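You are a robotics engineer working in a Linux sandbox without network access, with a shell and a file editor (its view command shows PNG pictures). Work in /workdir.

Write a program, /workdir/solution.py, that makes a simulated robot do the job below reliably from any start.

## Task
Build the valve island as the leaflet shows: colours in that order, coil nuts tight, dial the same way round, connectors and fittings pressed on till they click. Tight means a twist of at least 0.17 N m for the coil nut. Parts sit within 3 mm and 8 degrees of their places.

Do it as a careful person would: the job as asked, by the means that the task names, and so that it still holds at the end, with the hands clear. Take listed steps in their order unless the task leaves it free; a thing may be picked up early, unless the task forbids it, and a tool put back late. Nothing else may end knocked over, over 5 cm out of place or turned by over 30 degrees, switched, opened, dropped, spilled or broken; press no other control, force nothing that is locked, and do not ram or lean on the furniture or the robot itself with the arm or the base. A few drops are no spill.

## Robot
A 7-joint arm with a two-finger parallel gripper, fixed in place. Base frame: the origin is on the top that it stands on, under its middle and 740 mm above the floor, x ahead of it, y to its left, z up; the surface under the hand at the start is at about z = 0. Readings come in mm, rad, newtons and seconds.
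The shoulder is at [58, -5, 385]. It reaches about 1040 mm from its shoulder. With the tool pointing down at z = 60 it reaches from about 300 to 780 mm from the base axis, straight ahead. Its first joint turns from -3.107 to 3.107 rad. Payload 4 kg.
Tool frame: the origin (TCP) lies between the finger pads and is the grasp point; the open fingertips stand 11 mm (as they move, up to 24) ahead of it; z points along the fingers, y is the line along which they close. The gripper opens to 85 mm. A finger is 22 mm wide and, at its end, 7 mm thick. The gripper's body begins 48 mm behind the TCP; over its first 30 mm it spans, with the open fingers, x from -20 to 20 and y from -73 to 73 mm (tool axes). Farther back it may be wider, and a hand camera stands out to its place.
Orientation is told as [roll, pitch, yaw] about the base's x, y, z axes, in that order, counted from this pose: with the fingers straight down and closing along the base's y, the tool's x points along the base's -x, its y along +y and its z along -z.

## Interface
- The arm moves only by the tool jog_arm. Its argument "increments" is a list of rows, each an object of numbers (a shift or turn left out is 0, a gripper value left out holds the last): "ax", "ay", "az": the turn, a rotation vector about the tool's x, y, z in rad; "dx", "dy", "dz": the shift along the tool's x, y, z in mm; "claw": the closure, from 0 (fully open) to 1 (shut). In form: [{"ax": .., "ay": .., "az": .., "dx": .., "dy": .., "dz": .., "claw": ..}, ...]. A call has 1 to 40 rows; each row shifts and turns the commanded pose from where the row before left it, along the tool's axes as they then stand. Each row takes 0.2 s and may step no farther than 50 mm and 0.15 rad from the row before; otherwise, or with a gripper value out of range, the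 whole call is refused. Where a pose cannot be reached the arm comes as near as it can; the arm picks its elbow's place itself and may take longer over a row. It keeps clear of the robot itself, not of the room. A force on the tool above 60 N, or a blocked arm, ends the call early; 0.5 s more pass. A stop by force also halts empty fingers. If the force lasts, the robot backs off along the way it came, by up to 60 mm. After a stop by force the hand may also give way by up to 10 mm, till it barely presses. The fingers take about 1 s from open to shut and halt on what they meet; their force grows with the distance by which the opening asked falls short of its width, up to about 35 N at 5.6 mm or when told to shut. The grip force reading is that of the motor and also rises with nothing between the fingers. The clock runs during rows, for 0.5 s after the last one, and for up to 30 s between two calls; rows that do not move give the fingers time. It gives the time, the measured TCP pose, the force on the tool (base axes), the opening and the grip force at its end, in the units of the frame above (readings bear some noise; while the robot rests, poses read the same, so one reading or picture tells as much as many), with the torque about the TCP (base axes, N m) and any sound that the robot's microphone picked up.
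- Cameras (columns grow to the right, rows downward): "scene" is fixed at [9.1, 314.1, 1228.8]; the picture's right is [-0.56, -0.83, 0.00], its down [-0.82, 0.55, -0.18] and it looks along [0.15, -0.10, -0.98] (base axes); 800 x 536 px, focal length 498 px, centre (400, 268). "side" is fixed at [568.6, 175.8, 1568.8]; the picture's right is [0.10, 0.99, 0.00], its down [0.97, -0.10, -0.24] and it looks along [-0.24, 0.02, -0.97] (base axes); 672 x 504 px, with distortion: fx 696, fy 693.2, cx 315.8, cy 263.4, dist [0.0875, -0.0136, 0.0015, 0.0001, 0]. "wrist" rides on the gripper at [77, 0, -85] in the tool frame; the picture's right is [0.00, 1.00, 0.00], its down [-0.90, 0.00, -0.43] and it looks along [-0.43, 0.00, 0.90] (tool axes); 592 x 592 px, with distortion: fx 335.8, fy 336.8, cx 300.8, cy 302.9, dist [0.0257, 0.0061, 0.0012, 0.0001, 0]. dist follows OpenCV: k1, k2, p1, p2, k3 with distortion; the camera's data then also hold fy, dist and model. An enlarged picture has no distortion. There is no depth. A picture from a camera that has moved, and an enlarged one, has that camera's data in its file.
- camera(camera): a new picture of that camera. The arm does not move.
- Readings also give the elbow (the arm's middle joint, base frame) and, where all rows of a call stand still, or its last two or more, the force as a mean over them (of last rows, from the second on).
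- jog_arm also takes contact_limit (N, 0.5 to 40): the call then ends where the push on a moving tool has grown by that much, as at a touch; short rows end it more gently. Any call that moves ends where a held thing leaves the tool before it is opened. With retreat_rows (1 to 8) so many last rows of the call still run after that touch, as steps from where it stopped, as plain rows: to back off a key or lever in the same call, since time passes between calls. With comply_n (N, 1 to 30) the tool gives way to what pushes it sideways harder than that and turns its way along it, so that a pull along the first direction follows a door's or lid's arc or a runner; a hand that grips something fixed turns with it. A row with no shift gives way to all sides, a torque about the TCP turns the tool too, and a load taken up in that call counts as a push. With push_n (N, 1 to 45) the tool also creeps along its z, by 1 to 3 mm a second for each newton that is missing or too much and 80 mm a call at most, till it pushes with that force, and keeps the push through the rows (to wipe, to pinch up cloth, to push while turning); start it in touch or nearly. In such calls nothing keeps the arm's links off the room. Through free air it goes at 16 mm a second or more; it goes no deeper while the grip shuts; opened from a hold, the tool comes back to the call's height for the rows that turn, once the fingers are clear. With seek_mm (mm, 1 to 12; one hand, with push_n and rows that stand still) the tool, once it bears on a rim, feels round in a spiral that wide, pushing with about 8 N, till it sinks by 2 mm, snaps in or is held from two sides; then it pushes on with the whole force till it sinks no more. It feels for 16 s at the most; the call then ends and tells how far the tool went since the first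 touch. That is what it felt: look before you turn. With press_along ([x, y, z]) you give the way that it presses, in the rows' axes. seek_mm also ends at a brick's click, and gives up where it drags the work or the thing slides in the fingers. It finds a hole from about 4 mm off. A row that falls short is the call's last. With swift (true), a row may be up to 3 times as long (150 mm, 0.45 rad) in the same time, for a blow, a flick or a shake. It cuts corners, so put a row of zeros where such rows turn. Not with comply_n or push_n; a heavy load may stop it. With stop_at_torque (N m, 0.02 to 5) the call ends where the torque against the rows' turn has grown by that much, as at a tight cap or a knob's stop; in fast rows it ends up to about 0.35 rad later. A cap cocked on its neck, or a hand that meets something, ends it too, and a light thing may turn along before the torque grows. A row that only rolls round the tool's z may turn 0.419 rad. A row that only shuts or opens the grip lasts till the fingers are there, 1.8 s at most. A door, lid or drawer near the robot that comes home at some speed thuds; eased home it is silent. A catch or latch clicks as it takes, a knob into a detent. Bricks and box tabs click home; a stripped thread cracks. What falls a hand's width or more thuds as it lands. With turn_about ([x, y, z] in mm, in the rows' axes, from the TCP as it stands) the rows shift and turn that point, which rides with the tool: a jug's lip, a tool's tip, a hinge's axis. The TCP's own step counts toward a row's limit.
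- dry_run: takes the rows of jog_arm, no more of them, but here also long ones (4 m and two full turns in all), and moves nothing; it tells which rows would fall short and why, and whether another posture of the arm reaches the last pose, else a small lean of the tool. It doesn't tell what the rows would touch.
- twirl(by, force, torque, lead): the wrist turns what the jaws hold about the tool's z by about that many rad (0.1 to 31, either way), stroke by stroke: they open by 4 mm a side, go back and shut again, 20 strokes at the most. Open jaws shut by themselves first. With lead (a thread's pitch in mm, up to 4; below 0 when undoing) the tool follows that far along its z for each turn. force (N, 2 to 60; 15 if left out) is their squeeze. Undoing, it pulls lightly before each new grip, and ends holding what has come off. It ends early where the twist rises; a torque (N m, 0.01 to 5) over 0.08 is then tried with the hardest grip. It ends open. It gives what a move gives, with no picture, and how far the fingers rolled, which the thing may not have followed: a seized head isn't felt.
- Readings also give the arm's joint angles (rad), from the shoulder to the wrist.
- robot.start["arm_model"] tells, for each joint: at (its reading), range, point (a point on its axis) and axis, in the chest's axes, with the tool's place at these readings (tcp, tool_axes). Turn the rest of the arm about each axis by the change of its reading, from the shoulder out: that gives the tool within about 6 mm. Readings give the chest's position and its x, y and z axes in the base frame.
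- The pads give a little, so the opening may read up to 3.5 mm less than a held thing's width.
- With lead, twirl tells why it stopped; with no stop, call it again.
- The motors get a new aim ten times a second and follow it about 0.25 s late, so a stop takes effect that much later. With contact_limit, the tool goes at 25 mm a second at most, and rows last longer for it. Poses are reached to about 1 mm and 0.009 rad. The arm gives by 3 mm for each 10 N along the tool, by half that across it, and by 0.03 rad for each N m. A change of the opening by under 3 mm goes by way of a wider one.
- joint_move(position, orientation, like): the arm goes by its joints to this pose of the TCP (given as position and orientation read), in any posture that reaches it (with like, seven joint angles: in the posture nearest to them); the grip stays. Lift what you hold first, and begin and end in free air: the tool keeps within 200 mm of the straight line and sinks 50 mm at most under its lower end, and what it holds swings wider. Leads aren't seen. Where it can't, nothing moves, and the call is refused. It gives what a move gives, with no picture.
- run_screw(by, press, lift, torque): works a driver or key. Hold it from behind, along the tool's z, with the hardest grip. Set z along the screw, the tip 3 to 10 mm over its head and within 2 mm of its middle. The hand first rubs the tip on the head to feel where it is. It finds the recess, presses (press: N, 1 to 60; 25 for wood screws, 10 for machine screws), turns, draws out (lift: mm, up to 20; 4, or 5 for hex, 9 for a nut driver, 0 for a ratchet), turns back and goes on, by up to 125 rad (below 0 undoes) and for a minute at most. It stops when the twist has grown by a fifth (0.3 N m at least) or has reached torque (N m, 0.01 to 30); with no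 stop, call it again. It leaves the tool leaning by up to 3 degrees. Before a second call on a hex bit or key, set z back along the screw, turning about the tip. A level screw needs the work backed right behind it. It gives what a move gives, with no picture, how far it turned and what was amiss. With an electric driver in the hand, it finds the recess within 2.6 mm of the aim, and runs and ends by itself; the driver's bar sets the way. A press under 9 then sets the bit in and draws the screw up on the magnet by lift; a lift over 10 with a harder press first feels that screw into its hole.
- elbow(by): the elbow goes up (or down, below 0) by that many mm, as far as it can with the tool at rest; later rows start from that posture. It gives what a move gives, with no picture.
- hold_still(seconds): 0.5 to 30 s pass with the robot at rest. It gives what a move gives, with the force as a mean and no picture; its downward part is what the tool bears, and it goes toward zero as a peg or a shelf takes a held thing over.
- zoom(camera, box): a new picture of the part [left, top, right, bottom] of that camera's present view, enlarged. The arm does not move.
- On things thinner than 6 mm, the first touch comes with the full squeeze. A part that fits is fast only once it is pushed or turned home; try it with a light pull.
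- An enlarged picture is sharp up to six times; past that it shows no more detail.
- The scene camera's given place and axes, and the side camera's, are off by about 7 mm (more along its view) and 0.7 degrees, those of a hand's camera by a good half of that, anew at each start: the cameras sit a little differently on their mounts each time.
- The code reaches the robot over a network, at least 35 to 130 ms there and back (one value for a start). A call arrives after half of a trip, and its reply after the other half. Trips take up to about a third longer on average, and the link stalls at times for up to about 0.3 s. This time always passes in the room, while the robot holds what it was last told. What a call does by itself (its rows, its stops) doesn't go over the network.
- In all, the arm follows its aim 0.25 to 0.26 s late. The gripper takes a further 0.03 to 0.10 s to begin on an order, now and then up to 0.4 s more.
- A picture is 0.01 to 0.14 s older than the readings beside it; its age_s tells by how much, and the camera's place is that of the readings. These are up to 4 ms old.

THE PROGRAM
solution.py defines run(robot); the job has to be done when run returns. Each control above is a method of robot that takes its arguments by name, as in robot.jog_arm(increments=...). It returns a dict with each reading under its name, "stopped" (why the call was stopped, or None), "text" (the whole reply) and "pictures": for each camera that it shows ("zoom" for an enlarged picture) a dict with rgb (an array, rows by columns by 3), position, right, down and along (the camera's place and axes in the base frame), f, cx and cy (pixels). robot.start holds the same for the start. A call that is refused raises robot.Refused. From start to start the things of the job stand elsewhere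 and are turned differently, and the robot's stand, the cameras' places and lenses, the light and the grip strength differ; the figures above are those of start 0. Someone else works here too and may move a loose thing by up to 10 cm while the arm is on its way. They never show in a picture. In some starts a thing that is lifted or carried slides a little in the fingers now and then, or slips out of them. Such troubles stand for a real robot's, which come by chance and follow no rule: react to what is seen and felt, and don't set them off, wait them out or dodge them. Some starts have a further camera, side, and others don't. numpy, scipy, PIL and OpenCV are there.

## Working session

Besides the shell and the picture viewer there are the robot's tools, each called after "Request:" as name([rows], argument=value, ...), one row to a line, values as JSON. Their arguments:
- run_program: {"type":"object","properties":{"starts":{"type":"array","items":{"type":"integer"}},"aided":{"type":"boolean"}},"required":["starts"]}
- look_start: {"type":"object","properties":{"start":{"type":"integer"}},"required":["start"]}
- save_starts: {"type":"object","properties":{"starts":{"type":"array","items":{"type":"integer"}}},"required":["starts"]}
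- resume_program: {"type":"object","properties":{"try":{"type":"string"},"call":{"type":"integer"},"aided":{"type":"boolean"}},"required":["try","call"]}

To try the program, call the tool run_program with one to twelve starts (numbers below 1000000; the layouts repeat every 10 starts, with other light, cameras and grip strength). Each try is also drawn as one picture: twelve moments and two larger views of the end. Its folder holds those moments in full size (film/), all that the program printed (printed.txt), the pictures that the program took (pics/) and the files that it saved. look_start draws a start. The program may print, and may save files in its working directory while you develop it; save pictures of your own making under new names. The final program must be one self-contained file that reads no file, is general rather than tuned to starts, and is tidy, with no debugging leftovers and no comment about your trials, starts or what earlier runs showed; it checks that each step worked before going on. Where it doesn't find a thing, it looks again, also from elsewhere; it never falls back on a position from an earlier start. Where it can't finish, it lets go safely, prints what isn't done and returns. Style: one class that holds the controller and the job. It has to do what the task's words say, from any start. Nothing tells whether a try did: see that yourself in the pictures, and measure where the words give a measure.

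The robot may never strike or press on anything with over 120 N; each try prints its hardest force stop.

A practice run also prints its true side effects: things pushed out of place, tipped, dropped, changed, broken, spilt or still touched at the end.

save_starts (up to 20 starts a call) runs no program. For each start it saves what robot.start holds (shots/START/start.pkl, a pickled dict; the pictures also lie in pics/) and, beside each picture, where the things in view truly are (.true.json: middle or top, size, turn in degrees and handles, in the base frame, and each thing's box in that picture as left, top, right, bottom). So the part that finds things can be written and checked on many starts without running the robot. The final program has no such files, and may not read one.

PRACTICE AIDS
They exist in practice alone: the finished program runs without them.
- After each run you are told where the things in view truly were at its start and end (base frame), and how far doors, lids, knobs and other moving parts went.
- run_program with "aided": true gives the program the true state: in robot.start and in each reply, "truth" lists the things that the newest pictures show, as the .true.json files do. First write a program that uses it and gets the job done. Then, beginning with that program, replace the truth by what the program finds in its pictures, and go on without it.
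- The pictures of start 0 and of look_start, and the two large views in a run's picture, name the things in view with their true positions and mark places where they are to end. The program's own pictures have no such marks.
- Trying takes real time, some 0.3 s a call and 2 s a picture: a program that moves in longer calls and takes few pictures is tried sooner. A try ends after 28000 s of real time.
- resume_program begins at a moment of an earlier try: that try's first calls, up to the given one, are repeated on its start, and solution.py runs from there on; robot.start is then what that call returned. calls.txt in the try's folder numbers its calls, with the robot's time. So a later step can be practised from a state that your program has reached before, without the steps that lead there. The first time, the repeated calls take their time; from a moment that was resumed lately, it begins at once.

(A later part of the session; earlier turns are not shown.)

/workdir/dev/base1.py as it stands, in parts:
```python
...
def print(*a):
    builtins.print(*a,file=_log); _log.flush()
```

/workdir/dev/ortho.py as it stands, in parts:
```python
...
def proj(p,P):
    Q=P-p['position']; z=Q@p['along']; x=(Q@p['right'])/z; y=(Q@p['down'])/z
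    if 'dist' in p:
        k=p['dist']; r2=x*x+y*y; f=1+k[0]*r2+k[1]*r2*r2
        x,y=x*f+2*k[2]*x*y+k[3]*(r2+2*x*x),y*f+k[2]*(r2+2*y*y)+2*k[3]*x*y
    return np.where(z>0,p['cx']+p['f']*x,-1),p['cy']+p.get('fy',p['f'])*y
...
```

View /workdir/m1.png

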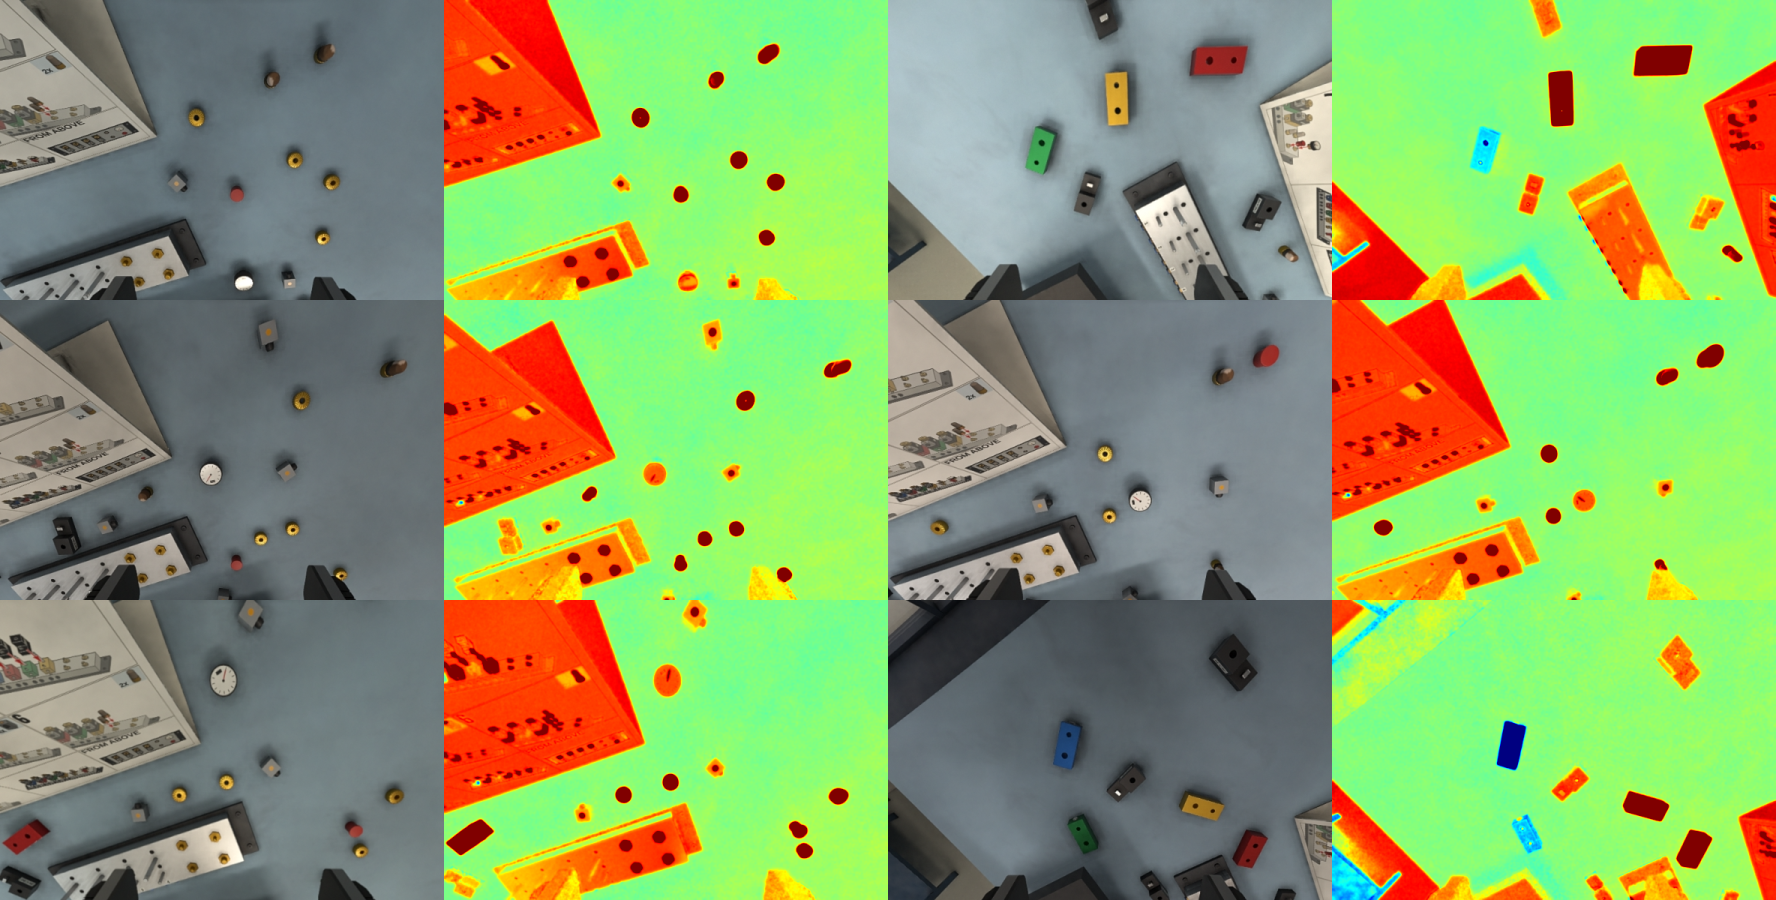

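```bash
cd /workdir; cat > dev/truth.py <<'EOF'
import json,glob,numpy as np
def truth(layout):
    seen={}
    for f in glob.glob(f'/workdir/shots/{layout%10}/pics/*.true.json')+glob.glob(f'/workdir/shots/{layout%10+10}/pics/*.true.json'):
        for t in json.load(open(f))['things']:
            if not any(k[0]==t['name'] and np.hypot(k[1]-t['centre'][0],k[2]-t['centre'][1])<5 for k in seen): seen[(t['name'],*t['centre'][:2])]=t
    return list(seen.values())
EOF
cat > dev/feat.py <<'EOF'
import pickle,numpy as np,cv2,sys
sys.path.insert(0,'dev'); from truth import truth
import matplotlib
EOF
python3 dev/feat.py 2>&1 | tail -1; cat > dev/feat.py <<'EOF'
import pickle,numpy as np,cv2,sys
sys.path.insert(0,'dev'); from truth import truth
from collections import defaultdict
F=defaultdict(list); tiles=[]
for i in range(20,30):
  T=truth(i)
  for k in (0,2,4,5,7,8):
    p=pickle.load(open(f'runs/009_start{i}/s{k}.pkl','rb')); im=p['rgb'].astype(np.float32)
    im=cv2.GaussianBlur(im,(0,0),0.7); L=np.log(im+6)
    a=L[...,0]-L[...,2]; b=L[...,1]-(L[...,0]+L[...,2])/2; l=L.mean(2)
    sel=(a<np.percentile(a[:350],40)); sel[350:]=0; a-=np.median(a[sel]); b-=np.median(b[sel])
    fg=((a>0.09)|(a<-0.25)|(b>0.15)).astype(np.uint8)
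    w=cv2.erode(1-fg,np.ones((9,9))).astype(np.float32); l-=cv2.GaussianBlur(l*w,(0,0),25)/(cv2.GaussianBlur(w,(0,0),25)+1e-6)
    n,lab,st,c=cv2.connectedComponentsWithStats(cv2.morphologyEx(fg,cv2.MORPH_CLOSE,np.ones((3,3))))
    for j in range(1,n):
        x,y,W,H,A=st[j]
        if min(x,y)<2 or x+W>590 or y+H>400: continue
        d=p['along']+p['right']*(c[j,0]-p['cx'])/p['f']+p['down']*(c[j,1]-p['cy'])/p['f']
        t=(13-p['position'][2])/d[2]; P=p['position']+d*t; s=t/p['f']; area=A*s*s/np.linalg.norm(d)
        if not 150<area<4000 or P[0]<0 : continue
        m=lab==j; e=[np.hypot(*(P[:2]-q['centre'][:2])) for q in T]; name=T[int(np.argmin(e))]['name'] if min(e)<20 else '?'
        f=[area,*np.percentile(a[m],[25,50,90]),*np.percentile(b[m],[10,50,90]),*np.percentile(l[m],[10,50,90]),min(e)]
        if name=='valve body': name+=' '+('blue' if f[2]<-0.3 else 'green' if f[2]<0.3 else 'red' if f[5]<0 else 'yellow')
        if name=='?': name='? '+('cap' if f[5]<-0.12 else 'gauge' if (f[9]>0.15 and f[2]<0.45 and area>600) else 'sil' if f[2]>0.42 else 'other')
        F[name].append(f)
np.set_printoptions(precision=2,suppress=True,linewidth=200)
print('area a25 a50 a90 b10 b50 b90 l10 l50 l90 err')
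for k in sorted(F): print(k,len(F[k])); print(np.percentile(F[k],[2,50,98],axis=0))
EOF
python3 dev/feat.py
```

```text
ModuleNotFoundError: No module named 'matplotlib'
area a25 a50 a90 b10 b50 b90 l10 l50 l90 err
? cap 22
[[620.46   0.32   0.83   1.04  -0.54  -0.47  -0.1   -1.28  -0.61  -0.27  53.57]
 [741.92   0.4    0.97   1.23  -0.46  -0.4   -0.07  -1.11  -0.47  -0.15  76.94]
 [809.43   0.65   1.23   1.46  -0.38  -0.32  -0.06  -0.52  -0.21  -0.02 115.26]]
? gauge 23
[[1037.66    0.18    0.22    0.25   -0.03   -0.02   -0.01   -1.46    0.24    0.44   63.28]
 [1173.84    0.23    0.24    0.27   -0.02   -0.01   -0.01   -0.64    0.43    0.52  110.54]
 [1361.93    0.24    0.26    0.32   -0.02   -0.01    0.02   -0.34    0.59    0.92  163.57]]
? other 10
[[201.38   0.09   0.09   0.1   -0.04  -0.02  -0.    -1.8   -1.37  -0.6   20.73]
 [443.33   0.19   0.28   0.6   -0.03  -0.02   0.02  -1.23  -0.5   -0.1  106.45]
 [729.36   0.28   0.42   0.95  -0.01  -0.     0.23  -0.47  -0.04   0.03 172.45]]
? sil 35
[[ 416.74    0.26    0.42    0.74   -0.04   -0.02    0.03   -1.54   -0.93   -0.2    48.27]
 [ 589.45    0.29    0.55    0.83   -0.03   -0.01    0.14   -1.34   -0.73   -0.11  107.35]
 [1272.16    0.38    0.64    0.97   -0.03    0.      0.24   -1.06   -0.52   -0.02  151.12]]
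bronze silencer 6
[[487.43   0.26   0.48   0.76  -0.04  -0.02   0.08  -1.5   -0.97  -0.17   2.64]
 [539.41   0.29   0.54   0.82  -0.03  -0.01   0.11  -1.22  -0.71  -0.09   3.19]
 [682.62   0.39   0.64   0.96  -0.03  -0.01   0.23  -1.17  -0.58  -0.06   9.78]]
coil connector 88
[[457.33   0.1    0.14   0.31  -0.03  -0.02  -0.01  -1.1   -0.35  -0.05   1.18]
 [613.67   0.15   0.18   0.41  -0.03  -0.02   0.    -0.7    0.02   0.05   6.7 ]
 [777.68   0.17   0.21   0.5   -0.02  -0.01   0.01  -0.17   0.25   0.41  14.1 ]]
coil nut 107
[[621.14   0.35   0.91   1.26   0.     0.21   0.34  -1.14  -0.73  -0.27   1.82]
 [676.19   0.46   1.16   1.52   0.02   0.26   0.38  -1.    -0.46  -0.13   5.01]
 [735.1    0.63   1.29   1.61   0.02   0.31   0.42  -0.66  -0.1    0.31  11.15]]
solenoid coil 76
[[1213.23    0.14    0.18    0.2    -0.05   -0.03   -0.02   -1.93   -1.01   -0.78    0.69]
 [1871.16    0.18    0.22    0.25   -0.04   -0.03   -0.01   -1.22   -0.84   -0.59    5.49]
 [2081.85    0.22    0.27    0.31   -0.03   -0.02   -0.     -0.81   -0.49   -0.31   14.59]]
valve body blue 11
[[2234.03   -1.32   -1.08   -0.7    -0.03    0.05    0.07   -1.35   -0.7    -0.65    2.36]
 [2374.73   -1.07   -1.03   -0.61   -0.02    0.06    0.08   -1.05   -0.5    -0.41    5.91]
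 [2691.45   -1.02   -0.99   -0.44   -0.01    0.07    0.14   -0.61   -0.36   -0.3    10.8 ]]
valve body green 12
[[2260.81   -0.42   -0.23   -0.12    0.28    0.69    0.74   -1.48   -0.85   -0.75    4.33]
 [2441.13   -0.19   -0.17   -0.07    0.33    0.72    0.76   -1.08   -0.76   -0.64    5.54]
 [2737.88   -0.14   -0.12   -0.06    0.42    0.75    0.8    -0.6    -0.46   -0.34    9.63]]
valve body red 15
[[2517.51    0.7     1.32    1.55   -0.72   -0.68   -0.16   -1.5    -0.89   -0.54    3.41]
 [2760.96    0.83    1.49    1.6    -0.69   -0.65   -0.12   -1.05   -0.76   -0.34    5.67]
 [3043.15    1.1     1.57    1.68   -0.67   -0.6    -0.09   -0.76   -0.45   -0.22   10.13]]
valve body yellow 11
[[2591.96    0.68    1.29    1.49    0.02    0.32    0.39   -1.09   -0.44   -0.29    1.66]
 [2806.33    0.95    1.41    1.55    0.03    0.35    0.4    -0.89   -0.16   -0.08    5.24]
 [3095.99    1.06    1.49    1.61    0.04    0.38    0.43   -0.53    0.08    0.17    7.46]]
```

```bash
cd /workdir
cat > dev/stand.py <<'EOF'
import pickle,numpy as np,cv2,sys
sys.path.insert(0,'dev'); from ortho import proj
ims=[]
def draw(p,crop,s):
    im=(255*(p['rgb'][...,::-1]/255.)**0.55).astype(np.uint8); x0,y0,w=crop
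    im=cv2.resize(im[y0:y0+w,x0:x0+w],(560,560),interpolation=cv2.INTER_CUBIC); k=560/w
    def line(P,c):
        u,v=proj(p,np.array(P,float)); cv2.polylines(im,[np.c_[(u-x0)*k,(v-y0)*k].astype(np.int32)],False,c,1)
    for z in (Z0,Z1): line([[X0,Y0,z],[X1,Y0,z],[X1,Y1,z],[X0,Y1,z],[X0,Y0,z]],(0,255,0))
    t=np.linspace(0,6.3,60)
    for z in (0,ZF): line(np.c_[RF*np.cos(t),RF*np.sin(t),z+0*t],(0,0,255))
    ims.append(im)
X0,X1,Y0,Y1,Z0,Z1,RF,ZF=map(float,sys.argv[1:9])
draw(pickle.load(open('runs/008_start2/base.pkl','rb')),(0,0,592),1)
draw(pickle.load(open('runs/009_start28/s8.pkl','rb')),(140,240,320),1)
draw(pickle.load(open('runs/009_start28/s0.pkl','rb')),(140,270,320),1)
draw(pickle.load(open('runs/009_start28/s4.pkl','rb')),(140,240,320),1)
draw(pickle.load(open('runs/007_start0/calw0.pkl','rb')),(272,272,320),1)
draw(pickle.load(open('runs/009_start28/s7.pkl','rb')),(140,270,320),1)
cv2.imwrite('m1.png',np.vstack([np.hstack(ims[:3]),np.hstack(ims[3:])]))
EOF
python3 dev/stand.py -110 110 -90 210 70 100 120 20
```

```text
(no output)
```

View /workdir/m1.png

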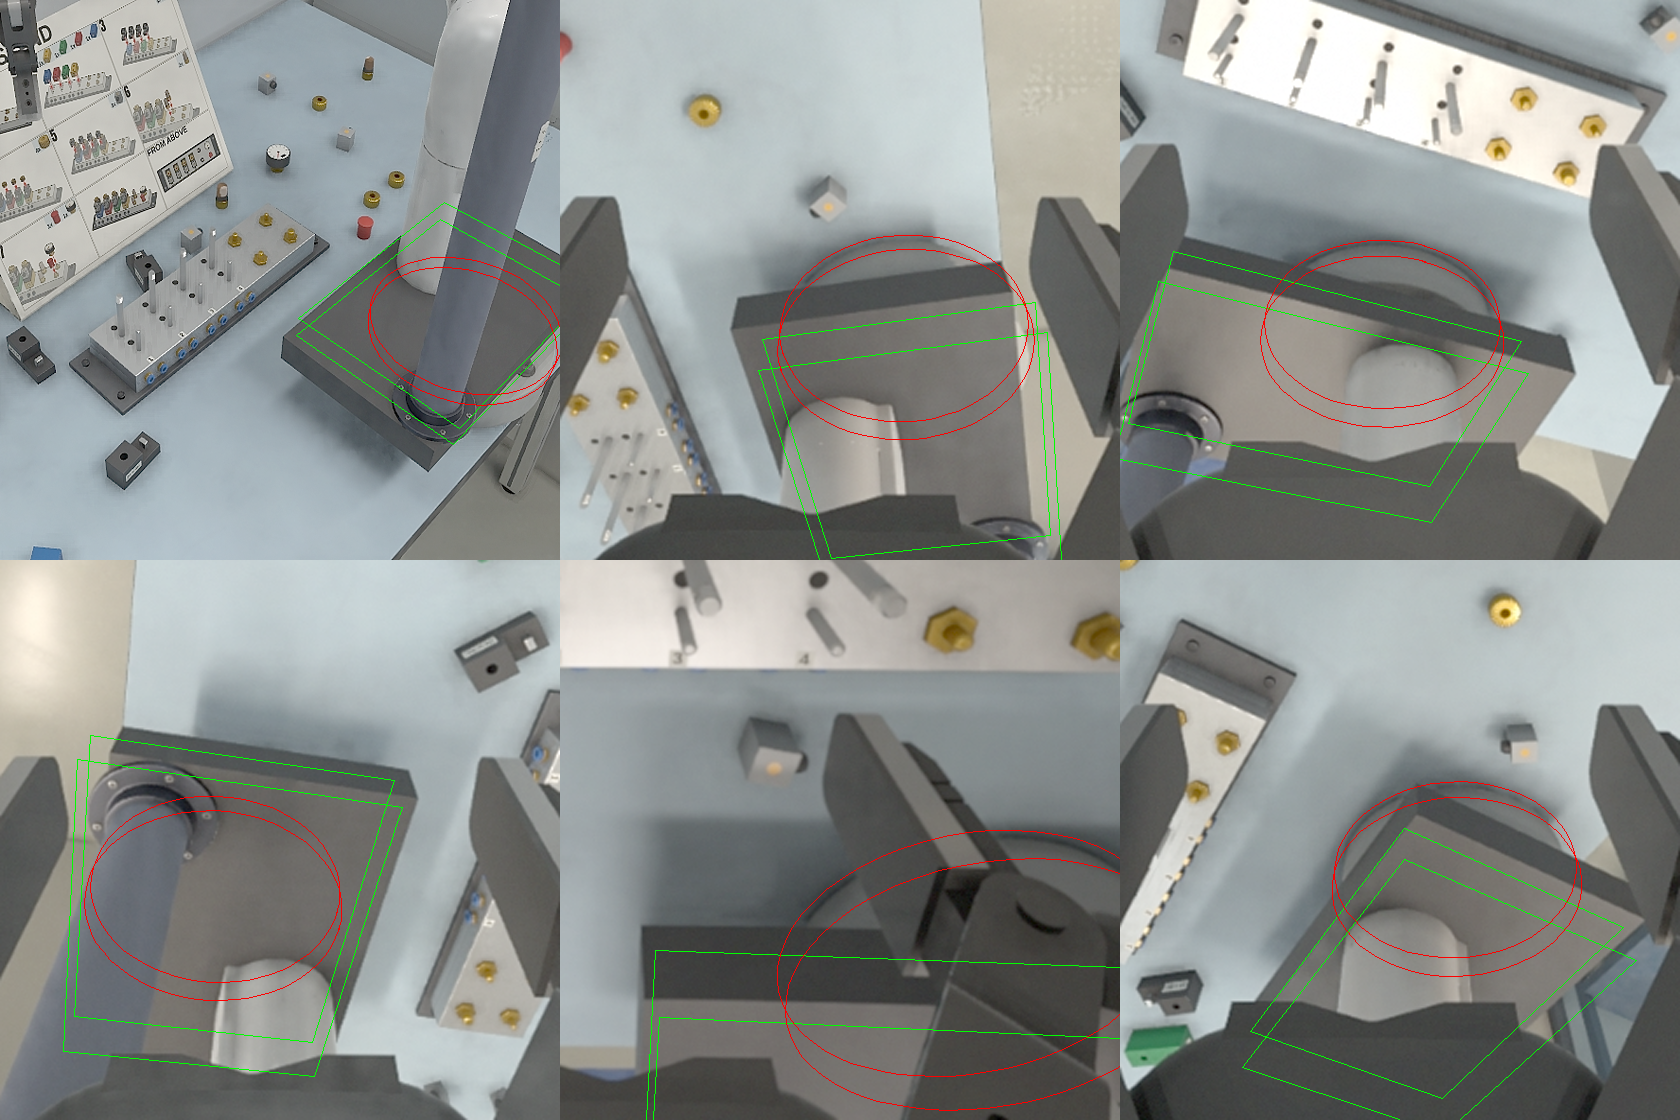

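```bash
cd /workdir; cat > dev/tri.py <<'EOF'
import pickle,numpy as np,cv2
def ray(p,u,v):
    K=np.array([[p['f'],0,p['cx']],[0,p.get('fy',p['f']),p['cy']],[0,0,1]])
    x,y=cv2.undistortPoints(np.array([[[u,v]]],float),K,np.array(p.get('dist',np.zeros(5)))).ravel()
    d=p['along']+x*p['right']+y*p['down']; return p['position'],d/np.linalg.norm(d)
def tri(rays):
    A=sum(np.eye(3)-np.outer(d,d) for c,d in rays); b=sum((np.eye(3)-np.outer(d,d))@c for c,d in rays); return np.linalg.solve(A,b)
if __name__=='__main__':
    def r(k,u,v): return ray(pickle.load(open(f'runs/009_start28/s{k}.pkl','rb')),140+u/1.75,(270 if k in(0,7) else 240)+v/1.75)
    print(tri([r(8,174,298),r(0,445,335),r(7,300,226)]),tri([r(8,172,328),r(0,454,368),r(7,298,255)]))
    print(tri([r(8,441,262),r(7,514,327)]),tri([r(8,448,290),r(7,523,357)]))
    print(tri([r(0,51,252),r(4,409,212)]),tri([r(0,35,282),r(4,417,238)]))
    print(tri([r(0,47,425),r(4,152,255)]))
EOF
python3 dev/tri.py
```

```text
[ 122.00014781 -129.57422411   63.50330915] [ 121.22791057 -128.06993227   93.48275391]
[ -86.64384021 -133.28414248   69.58590762] [ -84.66785874 -131.33678487   97.01358879]
[115.86192493 215.27346401  72.19581043] [115.49093065 215.71692313 102.12839429]
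[-57.53713854 173.28921256  97.34762692]
```

```bash
cd /workdir
cat > dev/core.py <<'EOF'
"""Builds the valve island that the leaflet shows, guided by the wrist camera and by touch.

Lengths are in mm, angles in rad, poses are 4 x 4 matrices. A part's frame has its origin at the
foot of the hole or socket it is mounted by, z up and x toward the back of the island.
"""
from itertools import combinations, product
from types import SimpleNamespace as Rec

import cv2
import numpy as np
from numpy import pi
from numpy.linalg import inv, norm
from scipy.optimize import least_squares
from scipy.spatial.transform import Rotation


# ---------------------------------------------------------------- geometry

def shift(x=0.0, y=0.0, z=0.0):
    pose = np.eye(4)
    pose[:3, 3] = x, y, z
    return pose


def turn(x=0.0, y=0.0, z=0.0):
    pose = np.eye(4)
    pose[:3, :3] = cv2.Rodrigues(np.array([x, y, z], float))[0]
    return pose


def flat(x, y, yaw, z=0.0):
    return shift(x, y, z) @ turn(z=yaw)


def nudge(step):
    return shift(*step[:3]) @ turn(*step[3:])


def carry(pose, points):
    return np.asarray(points, float) @ pose[:3, :3].T + pose[:3, 3]


def rotvec(pose):
    return Rotation.from_matrix(pose[:3, :3]).as_rotvec()


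def yaw_of(pose):
    return np.arctan2(pose[1, 0], pose[0, 0])


def tilt_of(pose):
    return np.arccos(np.clip(pose[2, 2], -1, 1))


def apart(a, b):
    """Distance and angle between two poses."""
    return norm(a[:3, 3] - b[:3, 3]), norm(rotvec(inv(a) @ b))


def wrap(angle):
    return (angle + pi) % (2 * pi) - pi


def box(x, y, z, pose=np.eye(4)):
    """A box given by its extents along the axes of a pose."""
    low, high = np.sort([x, y, z], axis=1).T
    frame = pose @ shift(*(low + high) / 2)
    half = (high - low) / 2
    corners = carry(frame, half * np.array(list(product((-1, 1), repeat=3))))
    return Rec(round=False, frame=frame, back=inv(frame), half=half, corners=corners)


def drum(radius, z, top_radius=None, pose=np.eye(4)):
    """A cylinder or blunt cone round the z axis of a pose."""
    radii = np.array([radius, top_radius or radius], float)
    solid = box((-radii.max(), radii.max()), (-radii.max(), radii.max()), z, pose)
    solid.round, solid.radii = True, radii
    solid.corners = np.vstack([circle(r, h, pose, 20)[0] for r, h in zip(radii, z)])
    return solid


def moved(solid, pose):
    frame = pose @ solid.frame
    return Rec(**{**vars(solid), "frame": frame, "back": inv(frame), "corners": carry(pose, solid.corners)})


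def distance(solid, points):
    """Signed distance of points from a solid."""
    local = carry(solid.back, points)
    over = np.abs(local) - solid.half
    if solid.round:
        radius = np.interp(local[..., 2], [-solid.half[2], solid.half[2]], solid.radii)
        over = np.stack([np.hypot(local[..., 0], local[..., 1]) - radius, over[..., 2]], -1)
    return norm(np.maximum(over, 0), axis=-1) + np.minimum(over.max(-1), 0)


def skin(solid, spacing):
    """Points spread over a solid's surface."""
    axes = [np.linspace(-h, h, int(2 * h / spacing) + 2) for h in solid.half]
    grid = np.stack(np.meshgrid(*axes), -1).reshape(-1, 3)
    grid = grid[np.isclose(np.abs(grid), solid.half).any(1)]
    if solid.round:
        grid[:, :2] /= np.maximum(norm(grid[:, :2], axis=1, keepdims=True) / solid.half[0], 1)
    return carry(solid.frame, grid)


def hides(solid, points, eye):
    """Which points lie behind a solid as seen from the eye."""
    normals, limits = np.vstack([np.eye(3), -np.eye(3)]), np.tile(solid.half, 2)
    if solid.round:
        angles = np.arange(32) * pi / 16
        slope = (solid.radii[0] - solid.radii[1]) / (2 * solid.half[2])
        normals = np.vstack([normals, np.c_[np.cos(angles), np.sin(angles), np.full(32, slope)]])
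        limits = np.r_[limits, np.full(32, solid.radii.mean())]
    start = carry(solid.back, points)
    room = limits - 0.15 - start @ normals.T
    rate = (carry(solid.back, eye) - start) @ normals.T
    cut = room / np.where(np.abs(rate) < 1e-9, 1e-9, rate)
    enter = np.where(rate < -1e-9, cut, 0).max(1)
    return enter < np.where(rate >= -1e-9, cut, 1).min(1)


def circle(radius, z, pose=np.eye(4), count=None):
    """Points and tangents along a circle."""
    angles = np.linspace(0, 2 * pi, count or max(20, int(4 * radius)), endpoint=False)
    cos, sin, one = np.cos(angles), np.sin(angles), np.ones_like(angles)
    return carry(pose, np.c_[radius * cos, radius * sin, z * one]), np.c_[-sin, cos, 0 * one] @ pose[:3, :3].T


def segment(a, b, spacing=1.6):
    """Points and tangents along a straight edge."""
    a, b = np.array(a, float), np.array(b, float)
    count = max(3, int(norm(b - a) / spacing))
    steps = (np.arange(count)[:, None] + 1) / (count + 1)
    return a + steps * (b - a), np.tile((b - a) / norm(b - a), (count, 1))


def edges_of(solid, eye):
    """A solid's edges and, if it is round, its outline as seen from the eye."""
    if not solid.round:
        return [segment(solid.corners[i], solid.corners[i | bit])
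                for i in range(8) for bit in (1, 2, 4) if not i & bit]
    heights = -solid.half[2], solid.half[2]
    found = [circle(r, h, solid.frame) for r, h in zip(solid.radii, heights)]
    x, y, z = carry(solid.back, eye)
    radius = solid.radii.mean() + (solid.radii[1] - solid.radii[0]) * z / (2 * solid.half[2])
    if np.hypot(x, y) > 1.3 * abs(radius):
        for side in (-1, 1):
            angle = np.arctan2(y, x) + side * np.arccos(radius / np.hypot(x, y))
            ends = [(r * np.cos(angle), r * np.sin(angle), h) for r, h in zip(solid.radii, heights)]
            found.append(segment(*carry(solid.frame, ends)))
    return found


# ---------------------------------------------------------------- the robot

DOWN = turn(y=pi)                       # fingers down, closing along y
SHOULDER = np.array([60.0, 0.0, 385.0])
HAND_LENGTH, UPPER_ARM, FOREARM = 309.5, 420.8, 314.3
WRIST_REACH = 244.0, 728.0              # least and greatest distance of the wrist from the shoulder
WRIST_BEND = 2.04
FULLY_OPEN = 85.0
STAND = [box((-90, 122), (-131, 218), (68, 101)), drum(120, (0, 14)),
         drum(52, (100, 430), pose=shift(60)), drum(50, (100, 1200), pose=shift(-58, 173))]


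def fingertip(gap):
    """How far the fingertips stand ahead of the TCP at an opening."""
    return np.interp(gap, [0, 17, 25, 35, 43, 54, 65, 75, 85],
                     [24.0, 24.2, 23.9, 23.2, 22.2, 20.4, 17.9, 14.8, 10.9])


def fingers(gap):
    """Boxes round both fingers and the palm, in the tool frame."""
    tip, inner, elbow = fingertip(gap), gap / 2, 63 + 0.15 * gap
    pieces = [(11, inner, inner + 7.3, tip - 38, tip), (8, inner + 7, inner + 14, tip - 46, tip - 6.5),
              (19.5, inner - 1, inner + 15, tip - 58, tip - 39), (14, inner + 14, inner + 34, tip - 58, tip - 46),
              (19.5, inner - 4, (inner + 40 + elbow) / 2, tip - 72, tip - 58),
              (19.5, 0.3 * inner, elbow, -84, tip - 72)]
    return [box((-wide, wide), (side * y0, side * y1), (z0, z1))
            for side in (-1, 1) for wide, y0, y1, z0, z1 in pieces] + [box((-20, 20), (-25, 25), (-75, -48))]


HAND_BODY = np.vstack([skin(solid, 22) for solid in (
    box((-20, 20), (-72, 72), (-100, -84)), drum(43, (-145, -98)), box((-55, -30), (-13, 13), (-125, -85)),
    box((58, 99), (-14, 14), (-120, -83)), box((0, 78), (-46, 46), (-190, -135)), drum(48, (-350, -145)))])


def wrist_coordinates(pose):
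    """The wrist's radius, bearing and height, the tool's two leans and its twist."""
    x, y, z = pose[:3, 3] - HAND_LENGTH * pose[:3, 2] - SHOULDER
    bearing = np.arctan2(y, x)
    local = turn(z=-bearing) @ pose @ DOWN
    axis = np.cross([0, 0, 1], local[:3, 2])
    lean = axis * tilt_of(local) / max(norm(axis), 1e-9)
    twist = wrap(yaw_of(turn(*-lean) @ local) - pi)
    return np.array([np.hypot(x, y), bearing, z, lean[0], lean[1], twist])


def pose_at(coordinates):
    radius, bearing, z, lean_x, lean_y, twist = coordinates
    return (shift(*SHOULDER) @ turn(z=bearing) @ shift(radius, 0, z) @ turn(lean_x, lean_y)
            @ turn(z=twist + pi) @ DOWN @ shift(z=HAND_LENGTH))


def reach_margin(pose):
    """About how many mm a tool pose lies within the arm's reach."""
    wrist = pose[:3, 3] - HAND_LENGTH * pose[:3, 2] - SHOULDER
    span, radius = norm(wrist), norm(wrist[:2])
    cosine = (span ** 2 + FOREARM ** 2 - UPPER_ARM ** 2) / (2 * span * FOREARM)
    slope = np.arctan2(wrist[2], radius) - np.arccos(np.clip(cosine, -1, 1))
    forearm = np.r_[wrist[:2] / radius * np.cos(slope), np.sin(slope)]
    bend = np.arccos(np.clip(forearm @ pose[:3, 2], -1, 1))
    return min(span - WRIST_REACH[0], WRIST_REACH[1] - span, 200 * (WRIST_BEND - bend), radius - 150)


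# ---------------------------------------------------------------- the parts and the island

FORWARD = turn(y=-pi / 2)               # z toward the front of the island
PARTS = {
    "body": Rec(solids=[box((-45, 19), (-15, 15), (0, 24)), drum(5.5, (45, 48), pose=shift(z=12) @ FORWARD)],
                marks=[circle(5, 24), circle(4, 24, shift(-32))]),
    "coil": Rec(solids=[box((-17, 17), (-14, 14), (0, 30)), box((-47, -17), (-14, 14), (0, 14)),
                        box((-35, -29), (-5, 5), (14, 22))],
                marks=[circle(5, 30)]),
    "nut": Rec(solids=[drum(12, (0, 14))], marks=[circle(4, 14)]),
    "connector": Rec(solids=[box((-11, 11), (-11, 11), (0, 26)), drum(6, (11, 19), 4.5, shift(z=16) @ FORWARD)],
                     marks=[circle(3.5, 26)]),
    "silencer": Rec(solids=[drum(9.5, (0, 10)), drum(9, (10, 34), 6.5)], marks=[]),
    "cap": Rec(solids=[drum(10, (0, 22)), drum(11, (22, 26))], marks=[]),
    "gauge": Rec(solids=[drum(10, (0, 12)), drum(19, (12, 28))], marks=[circle(17.5, 28)]),
}
ROUND = "nut", "silencer", "cap", "gauge"
COLOURS = "red", "green", "blue", "yellow"

# The island's frame lies on the table, under the stud of station 1.
DECK = 38.0
STATIONS = [0.0, -54.0, -108.0, -162.0]
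PORTS = np.array([(x, y, DECK) for y in STATIONS for x in (15, -17)])
NIPPLES = np.array([(x, y, DECK + 4) for y in (-216, -281) for x in (-39, 9)])
EOF
cat > dev/harness.py <<'EOF'


# ======== development harness
import builtins, pickle, time, traceback
np.set_printoptions(precision=2, suppress=True, linewidth=220)
_log = open('log.txt', 'w')
def log(*a):
    builtins.print(*a, file=_log); _log.flush()
EOF
python3 - <<'EOF'
import sys; sys.path.insert(0,'/workdir/dev')
from core import *
for p,yaw,l in [((300,0,100),pi,0),((145,-33,24),0,0.5),((559,639,24),pi+0.9,0.4),((424,684,24),1,-0.2)]:
    T=shift(*p)@turn(z=yaw)@turn(y=l)@DOWN; c=wrist_coordinates(T); print(c.round(2),apart(pose_at(c),T),reach_margin(T))
print(DOWN.round(2),len(HAND_BODY))
EOF
```

```text
[240.   -0.   24.5   0.    0.    0. ] (np.float64(4.6417565273384496e-30), np.float64(0.0)) -2.752720222589801
[ 2.357e+02 -1.400e-01 -8.939e+01 -7.000e-02  5.000e-01 -3.000e+00] (np.float64(1.530555893832145e-13), np.float64(4.799870065914059e-16)) 8.084317275389651
[ 6.9023e+02  9.1000e-01 -7.5930e+01 -0.0000e+00 -4.0000e-01 -1.0000e-02] (np.float64(1.1368683772161603e-13), np.float64(1.661683556775902e-16)) 33.60268697873926
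[ 7.1356e+02  1.0900e+00 -5.7670e+01 -2.0000e-02 -2.0000e-01  3.0500e+00] (np.float64(5.684341886080802e-14), np.float64(1.8953181947133674e-16)) 12.114680499967903
[[-1.  0.  0.  0.]
 [ 0.  1.  0.  0.]
 [-0.  0. -1.  0.]
 [ 0.  0.  0.  1.]] 530
```

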